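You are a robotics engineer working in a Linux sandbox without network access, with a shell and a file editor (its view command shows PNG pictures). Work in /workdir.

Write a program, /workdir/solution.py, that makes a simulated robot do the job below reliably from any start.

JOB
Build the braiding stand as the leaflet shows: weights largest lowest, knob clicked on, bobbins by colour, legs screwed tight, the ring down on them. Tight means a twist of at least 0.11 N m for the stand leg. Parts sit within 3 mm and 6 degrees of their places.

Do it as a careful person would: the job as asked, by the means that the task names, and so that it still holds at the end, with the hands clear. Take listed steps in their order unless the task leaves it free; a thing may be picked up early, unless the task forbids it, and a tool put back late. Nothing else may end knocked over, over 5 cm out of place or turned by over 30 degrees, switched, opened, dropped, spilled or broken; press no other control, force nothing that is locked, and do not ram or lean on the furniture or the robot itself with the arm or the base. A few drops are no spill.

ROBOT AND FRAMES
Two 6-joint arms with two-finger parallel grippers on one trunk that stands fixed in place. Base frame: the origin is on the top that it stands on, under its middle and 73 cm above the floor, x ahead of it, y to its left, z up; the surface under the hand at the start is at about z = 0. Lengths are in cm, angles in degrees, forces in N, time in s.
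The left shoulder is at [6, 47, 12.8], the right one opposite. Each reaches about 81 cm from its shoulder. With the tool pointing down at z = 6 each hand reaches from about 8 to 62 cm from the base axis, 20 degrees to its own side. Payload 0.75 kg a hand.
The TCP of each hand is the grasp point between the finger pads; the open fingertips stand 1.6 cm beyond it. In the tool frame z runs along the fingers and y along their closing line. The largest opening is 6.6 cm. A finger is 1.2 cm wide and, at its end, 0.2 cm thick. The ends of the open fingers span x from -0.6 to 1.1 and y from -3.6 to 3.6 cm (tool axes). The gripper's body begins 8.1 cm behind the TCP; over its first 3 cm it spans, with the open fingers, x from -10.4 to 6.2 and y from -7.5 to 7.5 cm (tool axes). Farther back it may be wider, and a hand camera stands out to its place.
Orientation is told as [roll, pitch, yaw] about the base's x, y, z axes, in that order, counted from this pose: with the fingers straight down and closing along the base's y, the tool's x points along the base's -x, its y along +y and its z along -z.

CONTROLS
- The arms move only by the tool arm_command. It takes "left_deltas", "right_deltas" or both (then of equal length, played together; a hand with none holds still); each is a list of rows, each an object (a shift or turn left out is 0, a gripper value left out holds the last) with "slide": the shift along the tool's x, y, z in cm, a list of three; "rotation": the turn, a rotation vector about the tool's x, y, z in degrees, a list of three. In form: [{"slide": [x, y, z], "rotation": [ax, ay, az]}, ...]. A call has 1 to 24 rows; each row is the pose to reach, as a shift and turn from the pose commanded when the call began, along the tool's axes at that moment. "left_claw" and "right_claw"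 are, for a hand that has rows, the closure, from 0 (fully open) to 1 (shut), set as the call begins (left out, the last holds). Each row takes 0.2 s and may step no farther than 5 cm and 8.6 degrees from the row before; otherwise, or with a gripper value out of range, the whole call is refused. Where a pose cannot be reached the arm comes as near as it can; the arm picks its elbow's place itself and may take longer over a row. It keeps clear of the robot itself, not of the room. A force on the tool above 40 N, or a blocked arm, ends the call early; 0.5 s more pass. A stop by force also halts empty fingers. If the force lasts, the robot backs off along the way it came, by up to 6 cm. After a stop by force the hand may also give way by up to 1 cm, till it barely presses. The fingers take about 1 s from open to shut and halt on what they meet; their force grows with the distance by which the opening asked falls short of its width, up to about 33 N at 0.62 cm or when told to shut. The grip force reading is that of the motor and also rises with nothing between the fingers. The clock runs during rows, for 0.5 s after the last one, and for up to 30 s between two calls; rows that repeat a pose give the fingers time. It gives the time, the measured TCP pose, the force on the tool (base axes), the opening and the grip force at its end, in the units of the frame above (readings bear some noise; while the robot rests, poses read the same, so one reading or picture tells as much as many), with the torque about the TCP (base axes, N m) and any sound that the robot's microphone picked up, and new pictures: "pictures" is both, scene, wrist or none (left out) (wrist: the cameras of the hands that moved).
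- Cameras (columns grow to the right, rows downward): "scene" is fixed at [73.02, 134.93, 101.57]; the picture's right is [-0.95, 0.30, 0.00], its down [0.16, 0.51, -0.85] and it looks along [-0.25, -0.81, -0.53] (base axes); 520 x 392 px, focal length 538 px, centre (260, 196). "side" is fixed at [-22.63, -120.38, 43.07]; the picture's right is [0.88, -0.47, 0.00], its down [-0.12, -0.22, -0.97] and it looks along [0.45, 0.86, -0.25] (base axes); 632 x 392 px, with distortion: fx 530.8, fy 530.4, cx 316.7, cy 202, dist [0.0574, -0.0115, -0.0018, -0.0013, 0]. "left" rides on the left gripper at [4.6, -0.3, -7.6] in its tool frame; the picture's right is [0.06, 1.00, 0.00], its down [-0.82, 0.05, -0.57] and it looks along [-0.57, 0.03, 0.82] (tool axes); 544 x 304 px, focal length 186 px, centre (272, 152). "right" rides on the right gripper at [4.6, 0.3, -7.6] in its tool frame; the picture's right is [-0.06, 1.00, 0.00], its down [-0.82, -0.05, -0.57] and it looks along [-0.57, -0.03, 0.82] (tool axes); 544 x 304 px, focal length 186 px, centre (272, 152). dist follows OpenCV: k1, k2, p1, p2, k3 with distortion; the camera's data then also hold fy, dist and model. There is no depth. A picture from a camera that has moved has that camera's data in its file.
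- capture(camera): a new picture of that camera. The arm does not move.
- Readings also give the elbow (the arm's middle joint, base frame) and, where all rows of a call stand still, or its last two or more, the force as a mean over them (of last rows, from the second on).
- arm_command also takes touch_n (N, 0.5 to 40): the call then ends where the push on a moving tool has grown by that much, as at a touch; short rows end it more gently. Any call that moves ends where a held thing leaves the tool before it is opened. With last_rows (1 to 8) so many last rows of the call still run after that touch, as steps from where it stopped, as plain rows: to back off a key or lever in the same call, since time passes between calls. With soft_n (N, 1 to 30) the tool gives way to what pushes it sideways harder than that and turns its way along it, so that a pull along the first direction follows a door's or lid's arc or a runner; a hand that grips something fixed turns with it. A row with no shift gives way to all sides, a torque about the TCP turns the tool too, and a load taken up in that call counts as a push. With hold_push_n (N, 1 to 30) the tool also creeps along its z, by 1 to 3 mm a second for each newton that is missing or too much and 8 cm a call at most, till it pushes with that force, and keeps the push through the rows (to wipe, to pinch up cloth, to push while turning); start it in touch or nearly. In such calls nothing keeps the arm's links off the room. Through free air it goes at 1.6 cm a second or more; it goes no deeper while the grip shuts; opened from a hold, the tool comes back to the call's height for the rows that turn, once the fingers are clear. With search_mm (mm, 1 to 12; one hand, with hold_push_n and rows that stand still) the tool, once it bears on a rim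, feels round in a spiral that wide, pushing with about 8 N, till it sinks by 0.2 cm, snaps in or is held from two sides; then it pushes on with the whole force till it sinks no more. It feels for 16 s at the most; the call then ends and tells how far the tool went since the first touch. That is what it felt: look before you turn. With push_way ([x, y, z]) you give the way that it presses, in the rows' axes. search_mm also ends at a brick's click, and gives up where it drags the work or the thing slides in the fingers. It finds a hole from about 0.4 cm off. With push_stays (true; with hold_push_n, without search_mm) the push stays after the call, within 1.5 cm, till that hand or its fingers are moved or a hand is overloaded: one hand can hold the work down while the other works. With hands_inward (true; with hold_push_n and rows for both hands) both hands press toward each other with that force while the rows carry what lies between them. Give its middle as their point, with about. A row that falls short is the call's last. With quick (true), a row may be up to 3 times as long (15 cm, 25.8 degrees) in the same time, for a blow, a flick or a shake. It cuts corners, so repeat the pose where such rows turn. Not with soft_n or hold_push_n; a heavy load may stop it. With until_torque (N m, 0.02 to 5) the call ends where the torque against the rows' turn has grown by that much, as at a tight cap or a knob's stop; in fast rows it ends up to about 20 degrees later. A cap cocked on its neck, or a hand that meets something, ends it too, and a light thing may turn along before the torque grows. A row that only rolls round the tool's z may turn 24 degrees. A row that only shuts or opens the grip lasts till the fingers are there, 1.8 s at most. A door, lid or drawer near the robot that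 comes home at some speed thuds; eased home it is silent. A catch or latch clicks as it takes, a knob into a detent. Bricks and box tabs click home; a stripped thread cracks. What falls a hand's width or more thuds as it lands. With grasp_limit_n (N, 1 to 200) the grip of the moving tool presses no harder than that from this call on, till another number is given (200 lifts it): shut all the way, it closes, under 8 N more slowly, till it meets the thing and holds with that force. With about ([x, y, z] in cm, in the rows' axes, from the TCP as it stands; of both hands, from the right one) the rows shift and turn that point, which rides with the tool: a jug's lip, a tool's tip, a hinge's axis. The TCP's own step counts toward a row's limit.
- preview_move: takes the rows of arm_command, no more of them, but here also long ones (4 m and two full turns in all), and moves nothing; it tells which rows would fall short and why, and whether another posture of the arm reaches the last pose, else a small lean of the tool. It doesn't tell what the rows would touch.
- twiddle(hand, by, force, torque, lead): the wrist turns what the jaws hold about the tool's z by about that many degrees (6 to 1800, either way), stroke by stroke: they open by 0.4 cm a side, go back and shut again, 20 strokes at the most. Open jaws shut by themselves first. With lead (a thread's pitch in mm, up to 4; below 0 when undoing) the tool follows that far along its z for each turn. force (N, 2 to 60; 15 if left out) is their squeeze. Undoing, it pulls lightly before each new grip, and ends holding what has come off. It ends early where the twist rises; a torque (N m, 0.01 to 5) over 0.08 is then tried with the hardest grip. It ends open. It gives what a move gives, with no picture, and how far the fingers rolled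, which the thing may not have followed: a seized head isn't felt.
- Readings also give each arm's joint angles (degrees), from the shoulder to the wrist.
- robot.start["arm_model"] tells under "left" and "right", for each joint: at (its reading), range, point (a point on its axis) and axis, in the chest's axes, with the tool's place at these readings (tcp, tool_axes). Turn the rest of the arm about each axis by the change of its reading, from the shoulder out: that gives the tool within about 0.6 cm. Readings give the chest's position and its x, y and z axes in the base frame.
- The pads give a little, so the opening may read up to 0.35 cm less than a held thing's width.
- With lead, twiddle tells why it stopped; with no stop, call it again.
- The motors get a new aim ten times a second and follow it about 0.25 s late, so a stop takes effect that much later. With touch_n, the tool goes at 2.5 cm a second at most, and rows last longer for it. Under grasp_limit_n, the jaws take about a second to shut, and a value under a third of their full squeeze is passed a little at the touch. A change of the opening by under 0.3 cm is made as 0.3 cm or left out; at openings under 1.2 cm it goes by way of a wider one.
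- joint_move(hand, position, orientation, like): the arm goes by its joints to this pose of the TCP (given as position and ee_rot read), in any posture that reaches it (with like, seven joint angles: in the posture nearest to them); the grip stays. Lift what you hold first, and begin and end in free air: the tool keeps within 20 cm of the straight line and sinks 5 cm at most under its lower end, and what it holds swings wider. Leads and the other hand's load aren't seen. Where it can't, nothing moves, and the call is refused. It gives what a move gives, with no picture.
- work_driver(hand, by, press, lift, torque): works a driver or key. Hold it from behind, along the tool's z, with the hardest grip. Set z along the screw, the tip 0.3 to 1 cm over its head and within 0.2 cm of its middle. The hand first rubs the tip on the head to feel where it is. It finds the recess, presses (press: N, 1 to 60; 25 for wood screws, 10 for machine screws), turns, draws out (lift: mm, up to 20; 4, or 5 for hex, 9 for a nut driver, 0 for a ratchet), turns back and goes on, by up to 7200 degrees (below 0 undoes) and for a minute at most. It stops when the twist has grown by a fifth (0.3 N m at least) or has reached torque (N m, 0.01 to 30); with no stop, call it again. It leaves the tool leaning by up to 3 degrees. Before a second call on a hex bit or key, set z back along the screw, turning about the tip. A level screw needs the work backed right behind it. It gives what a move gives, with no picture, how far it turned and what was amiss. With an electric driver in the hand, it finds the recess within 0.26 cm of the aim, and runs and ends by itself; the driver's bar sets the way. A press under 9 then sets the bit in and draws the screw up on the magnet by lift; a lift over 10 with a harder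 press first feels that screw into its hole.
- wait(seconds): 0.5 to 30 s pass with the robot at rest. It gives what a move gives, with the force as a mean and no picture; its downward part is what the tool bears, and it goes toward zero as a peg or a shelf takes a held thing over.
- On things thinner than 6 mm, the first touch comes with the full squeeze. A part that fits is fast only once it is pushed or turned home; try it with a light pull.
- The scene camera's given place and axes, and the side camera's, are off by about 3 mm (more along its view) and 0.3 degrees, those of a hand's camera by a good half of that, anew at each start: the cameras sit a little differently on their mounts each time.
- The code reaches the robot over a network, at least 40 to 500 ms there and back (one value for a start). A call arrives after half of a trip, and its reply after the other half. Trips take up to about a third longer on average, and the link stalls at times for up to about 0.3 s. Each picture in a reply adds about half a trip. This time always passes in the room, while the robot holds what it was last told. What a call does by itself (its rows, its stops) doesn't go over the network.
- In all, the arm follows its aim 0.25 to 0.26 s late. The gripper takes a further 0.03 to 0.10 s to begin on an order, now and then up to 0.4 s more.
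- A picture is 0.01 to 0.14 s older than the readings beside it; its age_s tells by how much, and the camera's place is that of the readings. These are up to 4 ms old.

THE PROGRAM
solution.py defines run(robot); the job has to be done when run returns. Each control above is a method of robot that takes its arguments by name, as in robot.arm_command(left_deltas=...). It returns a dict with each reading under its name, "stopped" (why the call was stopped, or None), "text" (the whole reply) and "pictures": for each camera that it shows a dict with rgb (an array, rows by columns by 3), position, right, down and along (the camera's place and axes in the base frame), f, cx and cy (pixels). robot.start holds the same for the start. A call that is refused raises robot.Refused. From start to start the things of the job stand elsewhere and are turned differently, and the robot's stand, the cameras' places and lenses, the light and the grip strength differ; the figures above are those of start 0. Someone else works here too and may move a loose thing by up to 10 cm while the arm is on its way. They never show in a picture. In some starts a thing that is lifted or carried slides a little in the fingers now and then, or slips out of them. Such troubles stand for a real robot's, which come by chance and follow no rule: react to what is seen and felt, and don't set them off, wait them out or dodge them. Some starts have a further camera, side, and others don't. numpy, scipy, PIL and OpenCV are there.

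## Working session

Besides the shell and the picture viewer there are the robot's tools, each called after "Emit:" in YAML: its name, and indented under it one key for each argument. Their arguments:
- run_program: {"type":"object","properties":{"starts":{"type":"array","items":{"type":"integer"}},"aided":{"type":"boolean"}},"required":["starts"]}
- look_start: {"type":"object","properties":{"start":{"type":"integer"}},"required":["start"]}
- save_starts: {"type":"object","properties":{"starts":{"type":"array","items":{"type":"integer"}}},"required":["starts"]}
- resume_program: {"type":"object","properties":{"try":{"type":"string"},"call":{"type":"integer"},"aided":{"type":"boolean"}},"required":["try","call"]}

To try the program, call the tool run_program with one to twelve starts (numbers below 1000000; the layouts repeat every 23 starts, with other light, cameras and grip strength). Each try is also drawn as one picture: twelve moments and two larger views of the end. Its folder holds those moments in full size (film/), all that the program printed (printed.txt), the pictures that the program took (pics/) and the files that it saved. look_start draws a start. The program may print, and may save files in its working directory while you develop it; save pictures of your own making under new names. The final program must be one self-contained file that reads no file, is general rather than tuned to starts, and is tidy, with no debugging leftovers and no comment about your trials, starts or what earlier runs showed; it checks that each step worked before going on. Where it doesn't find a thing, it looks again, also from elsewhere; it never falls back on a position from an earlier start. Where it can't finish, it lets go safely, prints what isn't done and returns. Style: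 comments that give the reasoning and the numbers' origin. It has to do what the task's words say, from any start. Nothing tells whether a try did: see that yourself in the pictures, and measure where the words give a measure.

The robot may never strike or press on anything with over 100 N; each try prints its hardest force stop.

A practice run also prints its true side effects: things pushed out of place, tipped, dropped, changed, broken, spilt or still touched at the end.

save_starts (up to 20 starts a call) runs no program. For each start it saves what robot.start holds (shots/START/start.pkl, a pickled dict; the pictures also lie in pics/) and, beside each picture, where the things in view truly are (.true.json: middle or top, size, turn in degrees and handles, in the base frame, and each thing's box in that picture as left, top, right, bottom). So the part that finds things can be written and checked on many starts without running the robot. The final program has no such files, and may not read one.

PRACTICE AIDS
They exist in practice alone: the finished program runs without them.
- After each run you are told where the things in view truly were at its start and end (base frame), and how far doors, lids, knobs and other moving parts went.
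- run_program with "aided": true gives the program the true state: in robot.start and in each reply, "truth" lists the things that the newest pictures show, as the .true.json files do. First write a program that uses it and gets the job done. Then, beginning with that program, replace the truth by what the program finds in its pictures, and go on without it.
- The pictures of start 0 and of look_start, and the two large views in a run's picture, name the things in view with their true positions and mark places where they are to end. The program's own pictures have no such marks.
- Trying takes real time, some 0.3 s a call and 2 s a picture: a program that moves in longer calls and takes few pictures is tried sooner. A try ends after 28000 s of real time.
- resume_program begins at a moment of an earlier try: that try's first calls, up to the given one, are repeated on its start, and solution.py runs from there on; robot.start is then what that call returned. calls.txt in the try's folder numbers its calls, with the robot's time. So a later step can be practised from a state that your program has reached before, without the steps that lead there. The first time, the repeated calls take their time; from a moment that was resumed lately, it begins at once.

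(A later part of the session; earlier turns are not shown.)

```bash
cd /workdir && cat src/a_head.py src/c_vision.py
```

```text
"""Builds the braiding stand with two soft, friction-bound arms.

Lengths are in cm and angles in degrees. A "pose" is a 4 x 4 matrix.
"""
from contextlib import suppress
from functools import cached_property
from itertools import product

import cv2
import numpy as np
from scipy.spatial.distance import cdist
from scipy.spatial.transform import Rotation

# ---------------------------------------------------------------- geometry

UP = np.array([0., 0., 1.])
TOOL_DOWN = np.diag([-1., 1., -1.])     # the tool's axes at roll = pitch = yaw = 0
norm = np.linalg.norm


def turn(vector):
    """Rotation matrix of a rotation vector."""
    return cv2.Rodrigues(np.radians(np.asarray(vector, float)))[0]


def turn_of(matrix):
    """Rotation vector of a rotation matrix."""
    return Rotation.from_matrix(matrix).as_rotvec(degrees=True)


def rot_y(angle):
    c, s = np.cos(np.radians(angle)), np.sin(np.radians(angle))
    return np.array([[c, 0, s], [0, 1, 0], [-s, 0, c]])


def rot_z(angle):
    c, s = np.cos(np.radians(angle)), np.sin(np.radians(angle))
    return np.array([[c, -s, 0], [s, c, 0], [0, 0, 1]])


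def pose(place=(0, 0, 0), axes=np.eye(3)):
    result = np.eye(4)
    result[:3, :3], result[:3, 3] = axes, place
    return result


def inverse(frame):
    return pose(-frame[:3, :3].T @ frame[:3, 3], frame[:3, :3].T)


def carry(frame, points):
    """Points given in a frame, expressed in that frame's parent."""
    return np.asarray(points, float) @ frame[:3, :3].T + frame[:3, 3]


def displaced(frame, change):
    """The frame shifted by change[:3] and turned about its own origin by change[3:]."""
    return pose(frame[:3, 3] + change[:3], turn(change[3:]) @ frame[:3, :3])


def difference(frame, reference):
    """The change that `displaced` needs to get from reference to frame."""
    return np.r_[frame[:3, 3] - reference[:3, 3], turn_of(frame[:3, :3] @ reference[:3, :3].T)]


def raised(frame, height):
    return pose(frame[:3, 3] + height * UP, frame[:3, :3])


def tool_axes(yaw, lean=0.):
    """Fingers down, closing line level, the tips leaning toward `yaw` by `lean`."""
    return rot_z(yaw) @ rot_y(-lean) @ TOOL_DOWN


def bearing(vector):
    return np.degrees(np.arctan2(vector[1], vector[0]))


def tilt_of(frame):
    """The angle between a frame's z axis and the upright."""
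    return np.degrees(np.arccos(np.clip(frame[2, 2], -1, 1)))


def heading(angle):
    return rot_z(angle)[:, 0]


def wrap(angle, period=360.):
    return (angle + period / 2) % period - period / 2


def lathe(profile, at=(0, 0, 0), sides=40):
    """Corners of an upright solid of revolution with the given (radius, height) profile."""
    angles = np.arange(sides) * 2 * np.pi / sides
    return np.vstack([np.c_[r * np.cos(angles), r * np.sin(angles), np.full(sides, z)]
                      for r, z in profile]) + at


def box(xs, ys, zs):
    return np.array([[x, y, z] for x in xs for y in ys for z in zs], float)


class Failure(Exception):
    """A step did not work, and may be tried again; the message says which."""


class GivenUp(Exception):
    """A step did not work in all its tries."""


# ---------------------------------------------------------------- seeing

OPEN = 6.6      # the fingers' largest opening
TIP = 1.6       # the fingertips beyond the TCP
GAMMA = 2.2     # of the pictures' encoding

# Directions in log colour. Ratios of channels hardly change with shade or exposure.
BRIGHT = np.ones(3) / 3
REDDER = np.array([1., -1., 0.])    # legs and red marks against wood
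WARMER = np.array([1., 0., -1.])    # brass against wood, wood against steel
WOODEN = (REDDER + WARMER) / 2      # wood against the green table, also where the sun bleaches it
GREYER = np.array([.5, -1., .5])    # paper and dark plastic against the green table
ANY = np.zeros(3)                   # any change, where the background is not known


def camera_pose(picture):
    axes = np.c_[picture['right'], picture['down'], picture['along']]
    return pose(picture['position'], Rotation.from_matrix(axes).as_matrix())


def grid(height, xs=(-4, 74), ys=(-70, 56), step=.5):
    """A level grid of places; by default all of the table that the arms can reach."""
    x, y = np.meshgrid(np.arange(*xs, step), np.arange(*ys, step), indexing='ij')
    return np.dstack([x, y, np.full(x.shape, height)])


def finger_solids(width):
    """Blade and knuckle of both fingers in the tool's frame, traced in the hand's own pictures."""
    blade = np.vstack([box((-.65, .65), (0, .25), (TIP + .1,)), box((-1.75, 1.75), (2.3,), (-3.5,)),
                       box((-2.2, 2.8), (.25,), (-5,)), box((-2,), (.3, 2.6), (-7,))])
    knuckle = box((1, 2.9), (.25, 2.7), (-5.05, -7))
    return [(solid + [0, width / 2, 0]) * [1, sign, 1] for solid in (blade, knuckle) for sign in (-1, 1)]


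def in_front(frame, corners):
    """The corners of what is left of a convex solid when it is cut off 1.5 cm before the camera."""
    depth = carry(frame, corners)[:, 2] - 1.5
    front = depth > 0
    share = (depth[front, None] / (depth[front, None] - depth[~front]))[..., None]
    cuts = corners[front, None] + share * (corners[~front] - corners[front, None])
    return np.vstack([corners[front], cuts.reshape(-1, 3)])


class Piece:
    """A convex solid, or a flat mark on one, whose outline a picture should show.

    `colour` is the direction in log colour that is higher inside than outside, by `least` or more;
    without it the piece only hides others. `trust` weighs its edge points.
    """

    def __init__(self, corners, colour=None, least=.08, trust=1., layer=0, fine=False, facing=0):
        self.corners, self.colour, self.least, self.trust = corners, colour, least, trust
        self.layer = layer      # -1: lies under all else, 0: ordered by distance, 1: a mark on top
        self.fine = fine        # too close to another edge to be told from it at a distance
        self.facing = facing    # a mark shows only from above (1) or from below (-1)
        self.middle = corners.mean(0)


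class View:
    """A hand camera's picture, with the arm's readings at that moment."""

    def __init__(self, picture, arm):
        self.arm, self.q, self.width = arm, arm.q.copy(), arm.width
        self.rgb, self.focal = picture['rgb'], picture['f']
        self.centre = np.array([picture['cx'], picture['cy']]) - .5
        self.log = np.log(self.rgb.astype(np.float32) + 10)     # the offset tames noise in the dark
        self.hidden = np.zeros(self.rgb.shape[:2], np.uint8)
        for solid in finger_solids(arm.width):
            self.paint(self.hidden, carry(inverse(arm.lens()), solid), 4)
        self.fingers = self.hidden.copy()
        if arm.load:
            self.hide(arm.load, arm.tool() @ arm.held, 7)

    @property
    def camera(self):
        return self.arm.tool(self.q) @ self.arm.lens()

    def pixels(self, points):
        """Pixel places of points in the camera's frame."""
        return points[..., :2] / np.maximum(points[..., 2:], .3) * self.focal + self.centre

    def span(self, length, place):
        """A length at a place in the room, in pixels; at least 2."""
        return max(2, length * self.focal / norm(place - self.camera[:3, 3]))

    def has_in_sight(self, place, radius):
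        """Whether a level circle lies in the picture, clear of the fingers and near enough to be told."""
        return self.colours(lathe([(radius, 0)], place, 8)[None])[1].all() and norm(self.camera[:3, 3] - place) < 45

    def paint(self, mask, corners, margin):
        """Marks a convex solid, given in the camera's frame, in a mask."""
        corners = in_front(np.eye(4), corners)
        if len(corners) > 2:
            hull = cv2.convexHull(self.pixels(corners).clip(-5e3, 5e3).round().astype(np.int32))
            cv2.fillConvexPoly(mask, hull, 1)
            cv2.polylines(mask, [hull], True, 1, 2 * margin)

    def shows(self, pixels, hidden=None):
        """Which of these pixels lie in the picture and clear of the fingers."""
        hidden = self.hidden if hidden is None else hidden
        at = pixels.round().astype(int)
        inside = ((at > 1) & (at < np.array(hidden.shape[::-1]) - 2)).all(-1)
        inside[inside] = hidden[at[inside][:, 1], at[inside][:, 0]] == 0
        return inside

    def sample(self, pixels):
        """Log colours at a two-dimensional array of pixel places."""
        return cv2.remap(self.log, pixels.astype(np.float32), None, cv2.INTER_LINEAR,
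                         borderMode=cv2.BORDER_REPLICATE)

    def colours(self, points):
        """Log colours at a two-dimensional array of places in the room, and which are in sight."""
        seen = carry(inverse(self.camera), points)
        pixels = self.pixels(seen).clip(-9, 9999)
        return self.sample(pixels), self.shows(pixels) & (seen[..., 2] > .5)

    @cached_property
    def table(self):
        """The table's log colour: that of the greener half of the ground in sight."""
        ground, seen = self.colours(grid(0, (5, 55), (-55, 45), 1.))
        ground = ground[seen] if seen.any() else np.zeros((1, 3))
        return np.median(ground[ground @ REDDER <= np.median(ground @ REDDER)], axis=0)

    def tints(self, points):
        """Like `colours`, but counted from the table's colour."""
        colours, seen = self.colours(points)
        return colours - self.table, seen

    @cached_property
    def bare(self):
        """A mask of the pixels that show bare table."""
        tints = cv2.GaussianBlur(self.log, (0, 0), 1) - self.table
        return (tints @ GREYER < .06) & (abs(tints @ WARMER) < .13)

    def is_bare(self, place):
        """Whether bare table shows all around a place that is in sight."""
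        column, row = self.pixels(carry(inverse(self.camera), place)).round().astype(int)
        return self.bare[row - 2:row + 3, column - 2:column + 3].all()

    def outline(self, frame, corners, gap):
        """Points `gap` pixels apart on a convex solid's outline, and the outward normals there."""
        corners = in_front(frame, corners)
        seen = carry(frame, corners)
        if len(corners) < 3:
            return np.zeros((0, 3)), np.zeros((0, 2))
        pixels = self.pixels(seen)
        a = cv2.convexHull(pixels.astype(np.float32), returnPoints=False)[:, 0]
        b = np.roll(a, -1)
        sides = pixels[b] - pixels[a]
        lengths = norm(sides, axis=1) + 1e-9
        ends = np.r_[0, np.cumsum(lengths)]
        along = np.arange(gap / 2, ends[-1], gap)
        k = np.searchsorted(ends, along) - 1
        t = (along - ends[k]) / lengths[k]
        t = t * seen[a[k], 2] / (t * seen[a[k], 2] + (1 - t) * seen[b[k], 2])   # undo perspective
        points = corners[a[k]] + (corners[b[k]] - corners[a[k]]) * t[:, None]
        return points, np.c_[sides[k, 1], -sides[k, 0]] / lengths[k, None]

    def edges(self, pixels, normals, colours, reach):
        """Offset along each normal of the best colour step within reach, and that step's size."""
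        offsets = np.arange(-reach - 3, reach + 3.01, .5)
        line = pixels[:, None] + normals[:, None] * offsets[None, :, None]
        aside = .8 * np.c_[-normals[:, 1], normals[:, 0]][:, None]
        # A lens blurs light, not its logarithm: only in linear light does an edge stay in its place.
        light = np.exp(GAMMA * (self.sample(line + aside) + self.sample(line - aside)) / 2)
        profile = light / light.mean(1, keepdims=True) / GAMMA
        taps = np.arange(-6, 7) * .5
        kernel = -taps * np.exp(-(taps / .9) ** 2 / 2)
        step = cv2.filter2D(profile, -1, kernel[None] / kernel[kernel > 0].sum())[:, 5:-5]
        step = np.where(colours.any(1)[:, None], (step * colours[:, None]).sum(2), norm(step, axis=2))
        offsets = offsets[6:-6]
        left, mid, right = step[:, :-2], step[:, 1:-1], step[:, 2:]
        score = np.where((mid > left) & (mid >= right), mid * np.exp(-.7 * (offsets / reach) ** 2), 0)
        best = np.arange(len(pixels)), score.argmax(1)
        a, b, c = left[best], mid[best], right[best]
        peak = offsets[best[1]] + (.25 * (a - c) / np.minimum(a - 2 * b + c, -1e-6)).clip(-.5, .5)
        return peak, np.where(score[best] > 0, b, 0)

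    def visible(self, frame, pieces, hidden):
        """The pieces' outline points that are in sight, their normals, and the piece of each."""
        hidden, found = hidden.copy(), []
        for k in sorted(range(len(pieces)), key=lambda k: (-pieces[k].layer, norm(carry(frame, pieces[k].middle)))):
            piece, ray = pieces[k], carry(frame, pieces[k].middle)
            turned_away = piece.facing and piece.facing * frame[:3, 2] @ ray > -.25 * norm(ray)
            if piece.colour is not None and not turned_away:
                points, normals = self.outline(frame, piece.corners, 2.)
                keep = self.shows(self.pixels(carry(frame, points)), hidden)
                found.append((points[keep], normals[keep], np.full(keep.sum(), k)))
            if piece.layer == 0:
                self.paint(hidden, carry(frame, piece.corners), 2)
        return (np.concatenate(column) for column in zip(*found))

    @cached_property
    def creases(self):
        """For each of eight directions, from 0 to 1, how plainly an edge crosses it at each pixel."""
        right, down = (cv2.Sobel(self.log, -1, *order) / 8 for order in ((1, 0), (0, 1)))
        slopes = np.array([norm(right * x + down * y, axis=2) for x, y, _ in map(heading, np.arange(8) * 22.5)])
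        return ramp(slopes - np.roll(slopes, 4, axis=0), 0, .15) * (self.hidden == 0)

    def sweep(self, frame, pieces, reach):
        """Slides a model from a frame in the room across the picture by up to `reach` cm.

        Gives the best score, and the frame that has it.
        """
        frame = inverse(self.camera) @ frame
        points, normals, _ = self.visible(frame, pieces, self.hidden)
        scale = self.focal / max(frame[2, 3], 5)
        steps = np.arange(-int(reach * scale), reach * scale, dtype=int)
        shifts = np.stack(np.meshgrid(steps, steps), -1).reshape(-1, 1, 2)
        at = self.pixels(carry(frame, points)).round().astype(int) + shifts
        at = at.clip(0, np.array(self.hidden.shape[::-1]) - 1)
        ways = np.round(bearing(normals.T) / 22.5).astype(int) % 8
        scores = (self.creases[ways, at[..., 1], at[..., 0]] - .3).sum(1)
        return scores.max(), self.camera @ pose((*shifts[scores.argmax(), 0] / scale, 0)) @ frame

    def match(self, frame, pieces, reach, hidden):
        """Pairs the pieces' visible outline points with edges of the picture."""
        points, normals, which = self.visible(frame, pieces, hidden)
        pixels = self.pixels(carry(frame, points))
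        if not len(points):
            return points, normals, pixels, which, np.zeros(0)
        colours = np.array([np.zeros(3) if p.colour is None else p.colour for p in pieces])
        offsets, steps = self.edges(pixels, normals, colours[which], reach)
        trust = np.array([p.trust for p in pieces])[which]
        trust[steps < np.array([p.least for p in pieces])[which]] = 0
        return points, normals, pixels + normals * offsets[:, None], which, trust

    def fit(self, pieces, guess, spread, reaches, hidden=None, start=None):
        """Moves a model, from a guess in the camera's frame, till its outlines lie on edges.

        `spread` is the guess's covariance; `reaches` are the search distances in pixels, round by
        round. Neighbouring edge points share their errors, so each counts as good to only 0.8 px.
        """
        hidden = self.hidden if hidden is None else hidden
        prior, frame = np.linalg.inv(spread), guess if start is None else start
        for reach in reaches:
            points, normals, targets, which, trust = self.match(frame, pieces, reach, hidden)
            scale = max(.8, reach * .3)
            for _ in range(3):
                seen = carry(frame, points)
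                miss = ((targets - self.pixels(seen)) * normals).sum(1)
                depth = seen[:, 2:]
                slope = self.focal / depth * np.c_[normals, -(normals * seen[:, :2]).sum(1) / depth[:, 0]]
                rows = np.c_[slope, np.radians(np.cross(seen - frame[:3, 3], slope))]
                weight = trust / (1 + (miss / scale) ** 2) ** 2 / scale ** 2
                information = rows.T @ (rows * weight[:, None]) + prior
                pull = rows.T @ (miss * weight) - prior @ difference(frame, guess)
                frame = displaced(frame, np.linalg.solve(information, pull))
        return Fit(frame, np.linalg.inv(information), which, (trust > 0) & (abs(miss) < 1.2))

    def fit_placed(self, pieces, guess, spread, reaches, aside=(0, 0, 0)):
        """Like `fit`, but all in the room's frame; the search starts `aside` of the guess."""
        camera = self.camera
        back, axes = inverse(camera), np.kron(np.eye(2), camera[:3, :3])
        fit = self.fit(pieces, back @ guess, axes.T @ spread @ axes, reaches, start=back @ pose(aside) @ guess)
        return Fit(camera @ fit.frame, axes @ fit.spread @ axes.T, fit.which, fit.good)

    def hide(self, kind, frame, margin):
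        """Leaves a part's pixels out of all later fits."""
        self.paint(self.hidden, carry(inverse(self.camera) @ frame, kind.points), margin)


class Fit:
    """A model's pose, that pose's covariance, and how well the picture bears it out."""

    def __init__(self, frame, spread, which, good):
        self.frame, self.spread, self.which, self.good = frame, spread, which, good
        self.count = int(good.sum())

    def share(self, pieces=None):
        """The part of the (chosen) pieces' visible outline that lies on an edge."""
        good = self.good if pieces is None else self.good[np.isin(self.which, pieces)]
        return good.sum() / (len(good) + 4)

    def merit(self):
        """Ranks unlike models: a plain one that fits a part of a thing explains fewer of its edges."""
        return self.count * self.share() ** 2


def spread_of(shift, tilt, axes=np.eye(3)):
    """Covariance of a pose whose errors along and about the given axes have these sizes."""
    root = np.zeros((6, 6))
    root[:3, :3], root[3:, 3:] = axes * shift, axes * tilt
    return root @ root.T
```

```bash
cd /workdir && cat src/f_find.py src/e_parts.py
```

```text
# ---------------------------------------------------------------- finding things from afar

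LABEL = lathe([(1.05, 0)], sides=16)     # around a part's hole; there lie both label and brass


def ramp(values, low, high):
    return np.clip((values - low) / (high - low), 0, 1)


def blurred(values, sigma):
    return cv2.GaussianBlur(values.astype(np.float32), (0, 0), sigma)


def clearance(places, cylinders):
    """The distance from each place to the nearest of the cylinders (x, y, radius, ...)."""
    return (cdist(places[:, :2], cylinders[:, :2]) - cylinders[:, 2]).min(1, initial=np.inf)


def peaks(score, least, apart):
    """Indices of the local maxima above a bound, the highest first."""
    top = cv2.dilate(score.astype(np.float32), np.ones((2 * apart + 1,) * 2, np.uint8))
    found = np.argwhere((score.astype(np.float32) >= top) & (score > least))
    return sorted(map(tuple, found), key=lambda at: -score[at])


def match_wood(views, height, shape, yaws, avoid=None):
    """Each (x, y, yaw) at which a flat wooden shape may lie, with the share that it explains; best first.

    shape(x, y) is 1 on the wood and negative where bare table has to show around it. Warm sunlight
    makes the table itself look half wooden, so several bounds between the two are tried.
    """
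    places, patch, scores = grid(height), grid(0, (-20, 20.1), (-20, 20.1)), []
    sights = [view.tints(places) for view in views]
    count = np.maximum(sum(seen for _, seen in sights), np.ones(places.shape[:2]))
    for bound in (.08, .12, .16):
        wood = sum(seen * ((tints @ WOODEN - bound) / .05).clip(-1, 1) for tints, seen in sights) / count
        if avoid is not None:
            wood[norm(places[..., :2] - avoid[:2], axis=2) < BOARD] = 0
        for yaw in yaws:
            x, y, _ = np.moveaxis(patch @ rot_z(yaw), 2, 0)
            scores.append(cv2.filter2D(wood, -1, shape(x, y) / abs(shape(x, y)).sum(), borderType=cv2.BORDER_CONSTANT))
    best, which = np.max(scores, axis=0), np.argmax(scores, axis=0) % len(yaws)
    return [(np.r_[places[at][:2], yaws[which[at]]], best[at]) for at in peaks(best, .25, 8)]


def board_shape(x, y):
    out = np.maximum(abs(x), abs(y)) - BOARD
    return (out < 0) - 1. * ((out > 0) & (out < 2.5))


def ring_shape(x, y):
    r = np.hypot(x, y)
    return ((r > RING_BORE) & (r < RING.radius)) - 2. * (r < RING_BORE) - 1. * ((r > RING.radius) & (r < 10))


def find_ring(views, base):
    """The ring's pose, or None. It lies flat unless it fits clearly better aslant, as after a fall."""
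    def attempt(view, place, tilt, yaw):
        hinge = np.cross(UP, heading(bearing(place - base[:3, 3])))     # for leaning on the board
        spread = spread_of((.7, .7, 1), (6, 6, 8)) if tilt else spread_of((.7, .7, .2), (.2, .2, 8))
        fit = view.fit_placed(RING.pieces, RING.resting(place, turn(tilt * hinge) @ rot_z(yaw)), spread, (7, 5, 3, 2))
        credit = .8 * (tilt_of(fit.frame) > 4) if tilt else 1
        return credit * fit.count * fit.share(RING_HOLES), fit.frame

    places = [place for place, _ in match_wood(views, RING.height, ring_shape, [0], base[:3, 3])[:4]]
    found = [attempt(*start) for start in product(views, places, (0, 8, 20), range(0, 90, 15))]
    worth, frame = max(found, key=lambda item: item[0], default=(0, None))
    return RING.settled(frame) if worth > 20 else None


def find_legs(views):
    """Places of upright legs: columns that look red-brown from foot to top in every near view."""
    votes = count = np.zeros(grid(0).shape[:2])
    for view in views:
        for height in (4, 7, 10, 13):
            tints, seen = view.tints(grid(height))
            seen &= norm(grid(0) - view.camera[:3, 3], axis=2) < 65
            votes, count = votes + seen * ramp(tints @ REDDER, .25, .35), count + seen
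    score = blurred(votes / (count + .5), 1.2)
    return [(grid(0)[at], score[at]) for at in peaks(score, .6, 6)]


def stands_free(view, kind, place):
    """The share of bare table on a line 0.6 cm outside the part's outline."""
    back = inverse(view.camera) @ pose(place)
    points, _ = view.outline(back, lathe([(kind.radius + .6, 0), (kind.radius + .6, kind.height)]), 2)
    pixels = view.pixels(carry(back, points))
    columns, rows = pixels[view.shows(pixels)].round().astype(int).T
    return view.bare[rows, columns].sum() / (len(rows) + 1)


def kinds_by_colour(view, points):
    """The kinds of weight or bobbin that the colour at these points allows."""
    tints = view.tints(points[None])[0][0]
    red, warm = tints @ REDDER, tints @ WARMER
    reddish = red > np.maximum(.3, .65 * warm)
    glare = (tints @ BRIGHT > .15) | (tints[:, 0] + view.table[0] > np.log(235))
    brassy = (warm > .25) | glare & (red > .02)
    for kinds, agree in (([BOBBINS['blue']], warm < -.15), ([BOBBINS['green']], (red < -.04) & (warm > -.05)),
                         ([BOBBINS['red']], reddish), (WEIGHTS + [BOBBINS['yellow']], brassy)):
        if agree.mean() > .8:
            return kinds
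    return []


def suspects(view):
    """(kind, place) pairs worth a fit: a small part has a hole in a coloured ring, or is dark."""
    step, level = .2, 2.4
    eye = view.camera[:3, 3]
    places = grid(level, step=step)
    tints, seen = view.tints(places)
    seen = (blurred(seen, .5 / step) > .97) & (norm(places - eye, axis=2) < 52)
    radius = norm(grid(0, (-1.4, 1.5), (-1.4, 1.5), step), axis=2)
    ring, core = (radius > .8) & (radius < 1.3), radius < .45
    contrast = cv2.filter2D(tints, -1, ring / ring.sum() - core / core.sum())
    holes = (peaks(np.hypot(contrast @ REDDER, contrast @ WARMER) * seen, .06, 2)
             + peaks(contrast @ BRIGHT * seen, .12, 2))
    plastic = tints @ KNOB.pieces[0].colour
    blobs = blurred(plastic, .8 / step) - blurred(plastic, 2 / step)
    found = [(at, kind, kind.height) for at in set(holes) for kind in kinds_by_colour(view, LABEL + places[at])]
    found += [(at, KNOB, KNOB.height / 2) for at in peaks(blobs * seen, .08, 6) if abs(tints[at] @ WARMER) < .2]
    for at, kind, height in found:
        place = (eye + (places[at] - eye) * (height - eye[2]) / (level - eye[2])) * [1, 1, 0]
        if stands_free(view, kind, place) > .5:
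            yield kind, place


def fit_standing(view, kind, place, step):
    """The best of nine fits of an upright part that start `step` apart around a place."""
    spread = spread_of((.7, .7, .15), (.2, .2, .01))
    reaches = [*np.arange(view.span(step, place + kind.height * UP), 1.9, -2.5), 2, 2]
    return max((view.fit_placed(kind.pieces, pose(place), spread, reaches, aside)
                for aside in box((0, -step, step), (0, -step, step), (0,))), key=Fit.share)


def worth_of(kind, fit):
    """From afar a bobbin's rings blur into each other, and even a true one shares only 0.7."""
    return min(.9, fit.share() + .2) if kind in BOBBINS.values() else fit.share()


def sightings(view):
    """(worth, kind, place) of what may be small parts in a view from afar; they may overlap."""
    for kind, place in suspects(view):
        fit = (fit_standing(view, kind, place, .4) if kind is KNOB
               else view.fit_placed(kind.plain, pose(place), spread_of((.3, .3, .15), (.2, .2, .01)), (2, 2)))
        if worth_of(kind, fit) > .55:
            yield worth_of(kind, fit) * stands_free(view, kind, place), kind, fit.frame[:3, 3]


def find_parts(views):
    """Merges the views' sightings; a part is the surer the more of the views in reach show it."""
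    groups = []
    for worth, kind, place in sorted((s for view in views for s in sightings(view)), key=lambda s: -s[0]):
        group = next((g for g in groups if g[0] is kind and norm((g[1] - place)[:2]) < .8), None)
        if group:
            group[2].append(worth)
        else:
            groups.append((kind, place, [worth]))
    found = []
    for kind, place, worths in groups:
        chances = sum(view.has_in_sight(place + kind.height * UP, kind.radius + .3) for view in views)
        found.append((np.mean(worths[:2]) * min(1, len(worths) / (chances + .5)) ** .25, kind, place))
    return sorted(found, key=lambda item: -item[0])


def find_room(places, green, seen):
    """Upright cylinders (x, y, radius, top) for the wall and the leaflet, from a map of the green table.

    Sunlit table is as pale as paper, so the leaflet is told by its shape: it is 40 cm wide and
    stands near the table's far end.
    """
    x, y = places[..., 0], places[..., 1]
    end = np.percentile(x[green], 99.9)
    template = -np.ones((9, 47), np.float32)        # its front edge in the middle, with table around it
    template[4:, 3:-3] = 1
    score = cv2.filter2D(np.float32(seen - 2. * green), -1, template, borderType=cv2.BORDER_CONSTANT)
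    front, middle = places.reshape(-1, 2)[np.where(abs(end - 20 - x) < 12, score, -np.inf).argmax()]
    # The leaflet leans back and rises by less than 1.6 cm for each cm.
    behind = (x - front + 1) * (abs(y - middle) < 22) * ((x + y) % 2 == 0)
    leaflet = np.dstack([places, np.ones(x.shape), np.minimum(1.6 * behind, 30)])[behind > 0]
    # The wall rises where the table ends, and its sill stands out by 5 cm.
    return np.vstack([leaflet, [(end + 4.5, along, 10, 60) for along in range(-70, 60, 4)]])


def find_clutter(views, known):
    """Cylinders for the room, and for all small strangers outside the known cylinders.

    A spot is free where a third of the near views see bare table on it.
    """
    places, seen, green, bare = grid(0, step=1.), 0, 0, 0
    for view in views:
        tints, in_view = view.tints(places)
        in_view &= norm(places - view.camera[:3, 3], axis=2) < 52
        plain, greenish = abs(tints @ WARMER) < .15, blurred(tints @ GREYER, .6) < .03
        sunlit = plain & (tints @ BRIGHT > .05) | ((tints + view.table).max(2) > np.log(240))
        seen, green = seen + in_view, green + (in_view & plain & greenish)
        bare += in_view & (plain & greenish | sunlit)
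    places = places[..., :2]
    room = find_room(places, green > seen / 3, seen > 0)
    solid = (seen > 0) & (bare <= seen / 3)
    solid[solid] = clearance(places[solid], np.vstack([known, room])) > 2
    solid = cv2.morphologyEx(np.uint8(solid), cv2.MORPH_OPEN, np.ones((2, 2), np.uint8)) > 0
    return room, np.reshape([(*at, 1, 11) for at in places[solid] if at.sum() % 2 == 0], (-1, 4))


# ---------------------------------------------------------------- finding what has fallen

def support(base, places):
    """The height of the table or the board under these places."""
    return BOARD_TOP * (abs(carry(inverse(base), places))[..., :2].max(-1) < BOARD)


def strays(views, base, known):
    """Places, clear of the known cylinders, where something small looks like neither table nor board."""
    places = grid(1.4, step=.3)
    votes = count = np.zeros(places.shape[:2])
    places[..., 2] += support(base, places)
    scales = np.c_[REDDER / .15, WARMER / .25, BRIGHT / .6]     # how much shade and grain change each
    for view in views:
        tints, seen = view.tints(places)
        seen &= norm(places - view.camera[:3, 3], axis=2) < 45
        board = tints[seen & (places[..., 2] > BOARD_TOP)]
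        odd = norm(tints @ scales, axis=2)
        if len(board) > 200:
            odd = np.minimum(odd, norm((tints - np.median(board, axis=0)) @ scales, axis=2))
        votes, count = votes + seen * ramp(odd, .6, 1.2), count + seen
    odd, found = votes / (count + .3), []
    odd[odd > 0] *= clearance(places[odd > 0], known) > .4
    for at in peaks(blurred(odd, 1.7) - blurred(odd, 12), .27, 3):
        if all(norm(places[at] - place) > 1.2 for place in found):
            found.append(places[at])
    return found


def fit_through(views, pieces, frame, spread):
    """Fits a model in one view after the other, each going on from what the earlier ones showed."""
    fits = []
    for view in views:
        fits.append(view.fit_placed(pieces, frame, spread, (view.span(.45, frame[:3, 3]), 3, 2, 2)))
        # Even when calibrated, two views disagree by about 0.15 cm.
        frame, spread = fits[-1].frame, fits[-1].spread + spread_of((.15, .15, .03), .1)
    return Fit(frame, spread, np.concatenate([fit.which for fit in fits]), np.concatenate([fit.good for fit in fits]))


def has_its_colour(view, kind, frame):
    """Whether the end or the side that faces the camera has this kind's colour."""
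    if kind is LEG and tilt_of(frame) > 20:
        tints, seen = view.tints(carry(frame, np.outer(np.arange(1, LEG_SHOULDER, .5), UP))[None])
        return (tints[seen] @ REDDER > .25).sum() > .75 * seen.sum()
    if kind in (KNOB, LEG, RING):
        return True
    eye = carry(inverse(frame), view.camera[:3, 3])
    side = lathe([(kind.radius - .1, kind.height * level) for level in (.4, .5, .6)])
    side = side[side[:, :2] @ eye[:2] > .7 * kind.radius * norm(eye[:2])]
    return kind in kinds_by_colour(view, carry(frame, LABEL + kind.height * UP if eye[2] > .6 * norm(eye) else side))


def fit_fallen(views, kind, place, base, propped, hints=()):
    """The best fit of a part that lies in any way on the table or the board at a place, or None.

    It rests on an end or on its side, unless something is near on which it may be `propped`.
    """
    place = np.r_[place[:2], support(base, place)]
    views = sorted((view for view in views if view.has_in_sight(place + UP, .5)),
                   key=lambda view: norm(view.camera[:3, 3] - place))[:3]
    if not views:
        return None
    frames, starts = list(hints), []
    for tilt in np.arange(0, 181 if kind is KNOB else 91, 22.5 if propped else 90):
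        count = 1 + int(max(17, 5 * kind.height) * heading(tilt)[1])    # so that its ends step by 0.6 cm
        frames += [kind.resting(place, rot_z(360 * k / count) @ rot_y(tilt)) for k in range(count)]
    for frame in frames:
        score, frame = views[0].sweep(frame, kind.pieces, max(1.8, .4 * kind.height))
        if has_its_colour(views[0], kind, frame):
            starts.append((score, frame))
    starts = [frame for _, frame in sorted(starts, key=lambda start: -start[0])]
    resting = [kind.resting((*kind.middle(frame)[:2], place[2]), frame[:3, :3])
               for frame in starts if abs(wrap(tilt_of(frame), 90)) < 1]
    views = views[:1] + views[::-1]
    fits = [(1, fit_through(views, kind.pieces, frame, spread_of((.5, .5, .12), (1.5, 1.5, 10))))
            for frame in resting[:7]]
    for frame in starts[:7] if propped else []:
        fit = fit_through(views, kind.pieces, frame, spread_of((.5, .5, 1), 12))
        points = carry(fit.frame, kind.points)
        if np.percentile(points[:, 2] - support(base, points), 8) > -.3:
            fits.append((.92, fit))     # with more freedom it has to fit better
    return max(fits, key=lambda item: item[0] * item[1].merit())[1] if fits else None


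# ---------------------------------------------------------------- the loose parts

class Kind:
    """A sort of part: its looks and the ways to hold it. Its origin is the middle of its underside."""

    def __init__(self, name, radius, height, pieces, grasps, width=None, in_hand=None):
        self.name, self.radius, self.height, self.pieces = name, radius, height, pieces
        self.in_hand = in_hand or pieces        # its looks between the fingers, over the board
        self.plain = [piece for piece in pieces if not piece.fine]      # what shows from afar
        self.grasps = grasps                    # poses of the tool in the part's frame
        self.width = width or 2 * radius        # between the fingers
        self.opening = min(OPEN, self.width + 1.6)
        levels = np.linspace(0, height, 2 + int(height / 3))
        self.points = lathe([(radius, z) for z in levels], sides=8 + int(3 * radius))

    def middle(self, frame):
        return carry(frame, self.height / 2 * UP)

    def resting(self, place, axes):
        """The frame with these axes in which the part rests on a level top, its middle over a place."""
        rise = self.height / 2 * abs(axes[2, 2]) + self.radius * norm(axes[:2, 2])
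        return pose(place + rise * UP - self.height / 2 * axes[:, 2], axes)

    def settled(self, frame):
        """A fitted frame with its y axis made level, and upright or on its side if it nearly is."""
        tilt = tilt_of(frame)
        if self is RING and tilt > 2:       # its holes leave no choice of axes
            return frame
        if abs(wrap(tilt, 90)) < 7:
            tilt = 90 * round(tilt / 90)
        axes = rot_z(bearing(frame[:, 2 if tilt % 180 else 0])) @ rot_y(tilt)
        return pose(self.middle(frame) - self.height / 2 * axes[:, 2], axes)

    def ends(self, frame):
        """The frames that tell this pose: a lying weight or bobbin may be stood on either end."""
        if self in (KNOB, LEG) or tilt_of(frame) < 70:
            return [frame]
        return [frame, frame @ pose(self.height * UP, rot_y(180) @ rot_z(180))]

    def alike(self, frame, other):
        """Of all frames that tell this pose, the nearest to another."""
        frame = max(self.ends(frame), key=lambda end: end[:, 2] @ other[:, 2])
        twist = bearing(frame[:3, :3].T @ other[:3, 0])
        return frame @ pose(axes=rot_z(twist - wrap(twist, 90) if self is RING else twist))

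    def side_grasps(self, tilt):
        """Grasps for a part that has toppled; the tips pass its axis, but stay 0.35 cm above the table.

        The hand leans so as to turn it up as far as it can. Where there is no room for that, a grasp
        by a short part's ends or square across a leg at least serves to lay it somewhere else.
        """
        depth, middle = max(0, TIP + .35 - self.radius), pose(self.height / 2 * UP)
        grasps = [grasp(tilt - lean, .55 * self.height, depth)
                  for lean in ((38,) if self is LEG else (13, 20, 28)) if tilt - lean > STEEP]
        if abs(tilt - 90) < 15 and abs(self.height - self.width) < .3:
            grasps.append(middle @ pose(axes=turn((90, 0, 0))) @ grasp(0, 0, depth))
        if abs(tilt - 90) < 25 and self is LEG:
            grasps += [middle @ grasp(lean, 0, depth) for lean in (90, -90)]
        return grasps

    def stays_lying(self, hold):
        """Whether a part that is held so can only be laid down again."""
        return abs(hold[2, 1]) > .7 or self is LEG and abs(hold[2, 2]) < .3


def grasp(lean, height, depth, aside=0.):
    """The tool's pose that pinches a part at this height, `depth` beyond the TCP."""
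    axes = tool_axes(0, lean)
    return pose((0, aside, height) - depth * axes[:, 2], axes)


# Leaning the hand, with the part upright, adds up to 9 cm of reach; leaning it back clears the arm's own foot.
# Beyond STEEP the camera no longer sees a peg under the part, but the hand can fetch it out of a corner.
LEANS, STEEP = (0, 8, 15, 22, 28, -20, 36, 44), 30


def low_grasps(height, depth, aside=0., leans=LEANS):
    """Grasps near the table; they rise with the lean so that the tips' corners stay 0.25 cm up."""
    return [grasp(lean, height + .006 * abs(lean), depth, aside) for lean in leans]


def disc(radius, bottom, top, bevel=.06, sides=40):
    return lathe([(radius - bevel, bottom), (radius, bottom + bevel), (radius, top - bevel),
                  (radius - bevel, top)], sides=sides)


def mark(radius, height, colour, least, at=(0, 0), trust=1., fine=False):
    return Piece(lathe([(radius, height)], (*at, 0)), colour, least, trust, 1, fine, 1 if height else -1)


def weight(name, diameter):
    pieces = [Piece(disc(diameter / 2, 0, 1.2), ANY, .1), mark(diameter / 2 - .04, 1.2, ANY, .1, trust=.3),
              mark(.475, 1.2, -BRIGHT, .1)]
    return Kind(name + ' weight', diameter / 2, 1.2, pieces, low_grasps(.8, 1.1))


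def bobbin(name, label):
    """Two wooden flanges with thread between them, and a round label of the thread's colour on top."""
    pieces = [Piece(disc(1.7, 2.8, 3.6), ANY, .1),
              Piece(disc(1.56, .9, 2.8, .01), label - .5 * BRIGHT, .1, fine=True),
              Piece(disc(1.7, 0, .7), WOODEN, .05, trust=.3), mark(1.66, 3.6, ANY, .1, trust=.3),
              mark(1.467, 3.6, label, .1, fine=True), mark(.635, 3.6, -label, .1, fine=True),
              mark(.37, 3.6, -BRIGHT, .15)]
    in_hand = pieces[:2] + [Piece(pieces[2].corners, ANY)] + pieces[3:]     # there wood lies before wood
    return Kind(name + ' bobbin', 1.7, 3.6, pieces, [grasp(lean, 3., 0) for lean in LEANS], in_hand=in_hand)


WEIGHTS = [weight('largest', 4.8), weight('large', 4.1), weight('small', 3.4), weight('smallest', 2.7)]
KNOB = Kind('knob', 1.1, 2.2, [Piece(lathe([(1.1, 0), (1.1, 1.6), (.95, 2), (.6, 2.2)]), 2 * GREYER - BRIGHT),
                               mark(.42, 0, -BRIGHT, .1)], low_grasps(1.1, .9))
BOBBINS = {colour: bobbin(colour, label) for colour, label in
           dict(yellow=WARMER, red=REDDER, green=-REDDER, blue=-WARMER).items()}

RACK_TOP, LEG_SHOULDER = 1.4, 13.
LEG_BODY = disc(1.1, 0, LEG_SHOULDER, .03)
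LEG_HEAD = [Piece(lathe([(.58, LEG_SHOULDER), (.58, 14.2), (.4, 14.5)]), ANY),
            Piece(lathe([(1.08, LEG_SHOULDER)]), ANY, trust=.3), mark(.4, 14.5, ANY, .08)]
# The more the hand leans the lower it holds a leg, or else the foot would leave the picture.
# Shade helps to tell a leg from the rack and its neighbours; over the board its own shadow would mislead.
LEG = Kind('leg', 1.1, 14.5, [Piece(LEG_BODY, REDDER - .3 * BRIGHT)] + LEG_HEAD,
           [grasp(lean, 11 - lean / 16, 0) for lean in (0, 8, 15, 20, 24)],
           in_hand=[Piece(LEG_BODY, REDDER)] + LEG_HEAD)

# The ring is too wide for the fingers: they take it by its wall, one of them in the bore.
RING_RIM, RING_BORE = 8.05, 2.5
RING_HOLES = [2, 3, 4, 5]       # among its pieces
RING = Kind('ring', RING_RIM, 1.6,
            [Piece(disc(RING_RIM, 0, 1.6, sides=96), WOODEN, .04, layer=-1), mark(RING_BORE, 1.6, ANY, .06)]
            + [mark(.65, 1.6, -BRIGHT, .1, at, 2.) for at in STUDS],
            [tool for side in (-1, 1) for tool in low_grasps(.9, 1., side * (RING_RIM + RING_BORE) / 2, LEANS[:4])],
            RING_RIM - RING_BORE)

KIT = WEIGHTS + [KNOB] + [kind for kind in BOBBINS.values() for _ in range(2)] + [LEG] * 4 + [RING]     # in order
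```

```bash
cd /workdir && cat src/h_bench.py
```

```text
# ---------------------------------------------------------------- what lies where

SURE = .66      # from afar, true parts are mostly worth more than this and false ones less


class Part:
    """A loose part that is thought to lie at a frame; `worth` is how sure that is."""

    def __init__(self, kind, frame, worth, views=()):
        self.kind, self.frame, self.worth = kind, frame, worth
        self.views = views      # that showed it fallen; a single one leaves its tilt and height in doubt
        heights = carry(frame, kind.points)[:, 2]
        self.place, self.top = np.r_[kind.middle(frame)[:2], heights.min()], heights.max()
        self.stands = tilt_of(frame) < 8 and (self.place[2] < .8 or kind is LEG)    # as it was laid out
        slant, half = norm(frame[:2, 2]), max(0, kind.height / 2 - kind.radius)
        self.cylinders = np.array([(*(self.place + along * frame[:3, 2])[:2], kind.radius * (1 + slant / 4), self.top)
                                   for along in np.linspace(-half, half, 1 + int(2 * half * slant))])

    def overlaps(self, other):
        """Whether both cannot be true; what has fallen may well lie on or against something."""
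        radii = self.kind.radius, other.kind.radius
        return norm((self.place - other.place)[:2]) < (sum(radii) - .3 if self.stands and other.stands else max(radii))

    def repeats(self, other):
        return self.kind is other.kind and self.overlaps(other)


class Bench:
    """The robot's picture of the table, and the moves that keep it up to date."""

    def __init__(self, robot):
        self.left, self.right = self.arms = Arm(robot, 'left'), Arm(robot, 'right')
        self.calibration = Calibration(self.arms)
        self.loose = []             # Parts; the less sure ones may overlap others
        self.refuted = []           # Parts that a close look or a grip did not bear out
        self.leads = {}             # for each kind, where one of them has last gone astray
        self.effort = 0             # how often the table was searched for the part that is next
        self.seated = []            # (kind, place in the base's frame)
        self.rack = []              # obstacles that stay when the legs have left it
        self.room = self.strangers = np.zeros((0, 4))
        self.margin = 0             # added around the room and the robot after a hand was stopped
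        self.ceiling = 17           # the hands stay above this till the table has been surveyed
        self.refound = False        # whether the base was found anew with the present part in the hand
        self.parked, self.working = set(), self.left

    @property
    def base(self):
        return self.calibration.base

    @property
    def missing(self):
        return KIT[len(self.seated):]

    def refute(self, part):
        self.refuted.append(part)
        self.leads[part.kind] = part.place

    def refutations(self, part):
        return sum(other.kind is part.kind and norm(other.place - part.place) < 1 for other in self.refuted)

    def credit(self, part):
        """How sure a part is; less so if its spot looks more like something else, or has misled before."""
        rival = any(other.worth > part.worth and other.overlaps(part) for other in self.loose)
        return min(part.worth, .8) - .12 * rival - .15 * self.refutations(part)

    def sure_parts(self, kind):
        """The loose parts of a kind that can be counted on; no more than the kit has left."""
        parts = [part for part in self.loose if part.kind is kind and self.credit(part) > SURE]
        return sorted(parts, key=lambda part: -part.worth)[:self.missing.count(kind)]

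    def on_base(self, cylinders):
        return np.array([(*carry(self.base, (x, y, 0))[:2], radius, top) for x, y, radius, top in cylinders])

    def stand(self):
        """Cylinders for all that rises from the board."""
        return self.on_base([(0, 0, .4, ROD_TOP)] + [(*at, .25, PIN_TOP) for at in PINS]
                            + [(*at, .4, STUD_TOP) for at in STUDS]
                            + [(*seat[:2], kind.radius, seat[2] + kind.height) for kind, seat in self.seated])

    def obstacles(self, without=None):
        """All that a hand must keep clear of, but for the part that it is after."""
        solid = [without] if without else []
        for part in sorted(self.loose, key=lambda part: -part.worth):
            if part.worth > .55 and not any(part.overlaps(other) for other in solid):
                solid.append(part)
        loose = [part.cylinders for part in solid]
        strangers = self.strangers[clearance(self.strangers, np.vstack(loose + [ROBOT])) > 2]
        # The board counts as 0.3 cm lower than it is, since the fingertips have to work just over it.
        rim = [rot_z(90 * k)[:2, :2] @ (BOARD - 1, along) for k in range(4) for along in np.arange(-10.5, 10, 1.5)]
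        board = self.on_base([(*at, 1, BOARD_TOP - .3) for at in rim] + [(0, 0, BOARD, BOARD_TOP - .3)])
        unseen = [(0, 0, 999, self.ceiling)] if self.ceiling else []
        return np.vstack([np.vstack([ROBOT, self.room]) + (0, 0, self.margin, 0), board, self.stand(), strangers,
                          *loose[bool(without):], *self.rack, *unseen])

    def travel(self, arm, goal, lift=0):
        """Moves a hand to a pose; the other arm makes room first."""
        self.park(self.left if arm is self.right else self.right)
        self.parked.discard(arm)
        self.working = arm
        arm.renew_aim()
        arm.tour(find_route(arm, goal, self.obstacles(), lift))

    def park(self, arm):
        """Puts a hand high in front of its own shoulder."""
        if arm not in self.parked:
            self.working = arm
            arm.renew_aim()
            arm.tour(find_route(arm, pose(arm.shoulder + (28, 0, 16), tool_axes(0)), self.obstacles(), 2))
            self.parked.add(arm)

    def views_of(self, arm, aims, distance):
        """Pictures of the table around each (x, y, yaw) that the arm can look at."""
        views = []
        for x, y, yaw in aims:
            tool = gaze(arm, np.array([x, y, 0.]), distance, yaw)
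            if tool is not None and crowding(tool, hand_points(OPEN), self.obstacles()) < BLOCKED / 2:
                self.travel(arm, tool)
                if not arm.load:
                    arm.grip(OPEN)
                views.append(arm.look())
        return views

    def find_base(self, arm, doubt, known=True):
        """Finds the board from high up, looking first where it was last seen or in the table's middle."""
        x, y = self.base[:2, 3] if known else (30, 4)
        yaw = bearing(np.array([x, y, 0]) - arm.shoulder)
        for shift in ((0, 0), (-8, 0), (0, 12), (0, -12), (10, 0), (0, 26), (0, -26)):
            for view in self.views_of(arm, [(x + shift[0], y + shift[1], yaw)], 44):
                place, score = (match_wood([view], BOARD_TOP, board_shape, range(0, 90, 3)) or [(None, 0)])[0]
                log('board', place, '%.2f' % score)  #D
                if score < (.35 if known else .6):
                    continue
                if known:       # the board looks alike at each quarter turn
                    place[2] = self.calibration.state[32] + wrap(place[2] - self.calibration.state[32], 90)
                    self.calibration.loosen(doubt)
                else:
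                    self.calibration.set_base(place, doubt)
                start = inverse(view.camera) @ pose((*place[:2], 0), rot_z(place[2]))
                if self.calibration.observe(view, base_pieces(self.seated), start=start):
                    return view
        raise Failure('the base was not found')

    def calibrate(self, arm):
        """Looks at the base from the postures in which the arm will work on it."""
        centre = self.base[:3, 3]
        yaw = bearing(centre - arm.shoulder)
        views, postures = [], ((8, 22, 0, 0), (4, 15, 0, 0), (5, 14, 0, 65), (5, 14, 0, -65), (8, 12, 30, 0))
        for back, height, lean, twist in postures:
            tool = pose(centre - back * heading(yaw) + height * UP, tool_axes(yaw + twist, lean))
            for _ in range(30):
                if arm.margin(tool) < 5:
                    tool[:3, 3] -= heading(yaw)
                elif crowding(tool, hand_points(OPEN), self.obstacles()) > 0:
                    tool[2, 3] += 1
            self.travel(arm, tool)
            views.append(arm.look())
            self.calibration.observe(views[-1], base_pieces())
        return views

    def find_triangle(self, views):
        """Turns the base's frame so that the red triangle, 10.5 cm from the rod, lies on its -y side."""
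        redness = []
        for quarter in range(4):
            patch = carry(self.base @ pose(axes=rot_z(90 * quarter)), grid(BOARD_TOP, (-2, 2.1), (-10.9, -9.8), .2))
            steps = []
            for view in views:
                colours, seen = view.colours(patch)
                if seen.all():
                    red = (colours @ REDDER).mean(1)
                    steps.append(red[8:13].mean() - max(red[:4].mean(), red[-4:].mean()))
            redness.append(np.median(steps) if steps else 0)
        log('triangle', np.array(redness))  #D
        if max(redness) < .1:
            raise Failure('the triangle on the base was not found')
        self.calibration.state[32] += 90 * np.argmax(redness)

    def on_table(self, place):
        """False for the base, and for the leaflet with its pictures of the parts."""
        return abs(carry(inverse(self.base), place)).max() > BOARD and clearance(place[None], self.room)[0] > 0

    def note(self, part):
        """Enters a part that was seen beyond doubt in place of all that it overlaps."""
        self.loose = [other for other in self.loose if not other.overlaps(part)] + [part]

    def note_small_parts(self, views):
        """Tells anew which weights, knobs and bobbins stand on what the views show of the table."""
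        def outdated(part):     # it takes the sight of bare table to strike off a part that was sure
            middle = part.kind.middle(part.frame)
            return any(new.worth > SURE and new.repeats(part) for new in fresh) or any(
                view.has_in_sight(middle, part.kind.radius) and (self.credit(part) < SURE or view.is_bare(middle))
                for view in views)

        fresh = [Part(kind, pose(place), worth) for worth, kind, place in find_parts(views)]
        self.loose = [part for part in self.loose if part.kind in (LEG, RING) or not outdated(part)]
        for part in fresh:
            if part.worth > .4 and self.on_table(part.place) and not any(map(part.repeats, self.loose)):
                self.loose.append(part)

    def note_fallen(self, views, kind):
        """Looks among the things that are not accounted for for a part that may lie in any way."""
        sure = [part for other in set(self.missing) for part in self.sure_parts(other)]
        placed = [(part.kind, part.frame) for part in sure] + [(k, self.base @ pose(seat)) for k, seat in self.seated]
        for view, (other, frame) in product(views, placed):
            view.hide(other, frame, 2)
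        known = np.vstack([ROBOT, self.stand(), self.room, self.strangers, *self.rack]
                          + [part.cylinders for part in sure])
        found = []
        for place in strays(views, self.base, known)[:10]:
            fit = self.fit_loose(views, kind, place)
            if fit and worth_of(kind, fit) > .55:
                part = Part(kind, kind.settled(fit.frame), worth_of(kind, fit), views)
                log('  stray', part.place, '%.2f %d %.0f' % (fit.share(), fit.count, tilt_of(fit.frame)))  #D
                if not any(map(part.overlaps, sure)):
                    found.append((self.credit(part) + .3 * fit.share(), part))
        if found:
            self.note(max(found, key=lambda item: item[0])[1])

    def fit_loose(self, views, kind, place, hints=()):
        """Fits a part that may have fallen; it can only be propped up beside something else."""
        others = [part.cylinders for part in self.loose if part.worth > SURE and norm((part.place - place)[:2]) > 1.5]
        from_rim = abs(abs(carry(inverse(self.base), place))[:2].max() - BOARD)
        room = min(from_rim, clearance(place[None], np.vstack([self.stand(), self.room, *self.rack, *others]))[0])
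        return fit_fallen(views, kind, place, self.base, room < max(kind.radius, kind.height / 2) + 1, hints)

    def note_legs(self, views):
        self.loose = [part for part in self.loose if part.kind is not LEG]
        legs = [(place, worth) for place, worth in find_legs(views) if self.on_table(place)]
        if self.ceiling:        # as long as nothing has been touched, the legs show where the rack is
            self.rack = [(*place[:2], *size) for place, _ in legs for size in ((2.8, RACK_TOP), (.4, RACK_TOP + 2.5))]
        for place, worth in legs:
            racked = clearance(place[None], np.reshape(self.rack, (-1, 4)))[0] < -1
            self.loose.append(Part(LEG, pose(place + racked * RACK_TOP * UP), worth))

    def note_ring(self, views):
        self.loose = [part for part in self.loose if part.kind is not RING]
        frame = find_ring(views, self.base)
        if frame is not None:
            self.loose.append(Part(RING, frame, 1))

    def survey_left(self, distance=42):
        return self.views_of(self.left, [(42, 28, 0), (28, 28, 0), (14, 28, 0), (20, 28, -45), (22, 36, -90),
                                         (22, 22, -90)], distance)

    def survey_right(self, distance=35):
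        """Two sweeps at right angles; the strips are 0.4 of the distance wide and overlap."""
        step = distance / 3.5
        return self.views_of(self.right, [(33, y, 90) for y in np.arange(4, -50, -step)]
                             + [(x, -26, 0) for x in np.arange(58, 2, -step)], distance)

    def explore(self):
        """Calibrates both arms on the base and finds everything on the table."""
        base_views = [self.find_base(self.left, 5, known=False)]
        left_views = self.survey_left()
        self.note_legs(left_views)
        self.ceiling = 5        # with the legs known, only low parts are left to find
        base_views += self.calibrate(self.left)
        base_views += [self.find_base(self.right, .05)] + self.calibrate(self.right)
        self.find_triangle(base_views + left_views)
        self.ceiling = 17
        views = self.survey_right()
        self.note_legs(left_views)      # once more, with the finished calibration
        self.note_ring(left_views)
        self.note_small_parts(views + left_views)
        self.ceiling = None
        known = np.vstack([self.obstacles(), (*self.base[:2, 3], BOARD, 0)])
        self.room, self.strangers = find_clutter(views + left_views, known)
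        self.loose = [part for part in self.loose if self.on_table(part.place)]
        # What resembles a part of which enough were found is something else, also when one goes astray.
        for kind in set(KIT):
            sure = self.sure_parts(kind)
            if len(sure) == KIT.count(kind):
                self.refuted += [part for part in self.loose if part.kind is kind and not any(map(part.repeats, sure))]
        show_world(self)  #D

    def views_around(self, place):
        """Four views from different sides of the table within some 15 cm of a place."""
        arm = min(self.arms, key=lambda arm: norm(place - arm.shoulder))
        yaw = bearing(place - arm.shoulder)
        return self.views_of(arm, [(*(place + along * heading(yaw))[:2], yaw + twist)
                                   for along, twist in ((-7, 0), (0, 60), (0, -60), (7, 0))], 30)

    def search_for(self, kind, near, effort):
        """Looks for a part again: around where it was, then on the board, then all over the table."""
        large = kind in (LEG, RING)
        views = self.views_around(near) if near is not None else []
        if effort > 0 or near is None:
            views += self.views_around(self.base[:3, 3])
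        if effort > 1 or large:
            wide = self.survey_left(42 - 2 * effort)
            self.note_legs(wide)
            views += wide
        if effort > large:
            views += self.survey_right(35 if effort < 3 else 26)
        self.note_small_parts(views)
        if effort > 1 or large:
            self.note_ring(views)
        if kind is not RING and len(self.sure_parts(kind)) < self.missing.count(kind):
            self.note_fallen(views, kind)
        show_world(self)  #D
```

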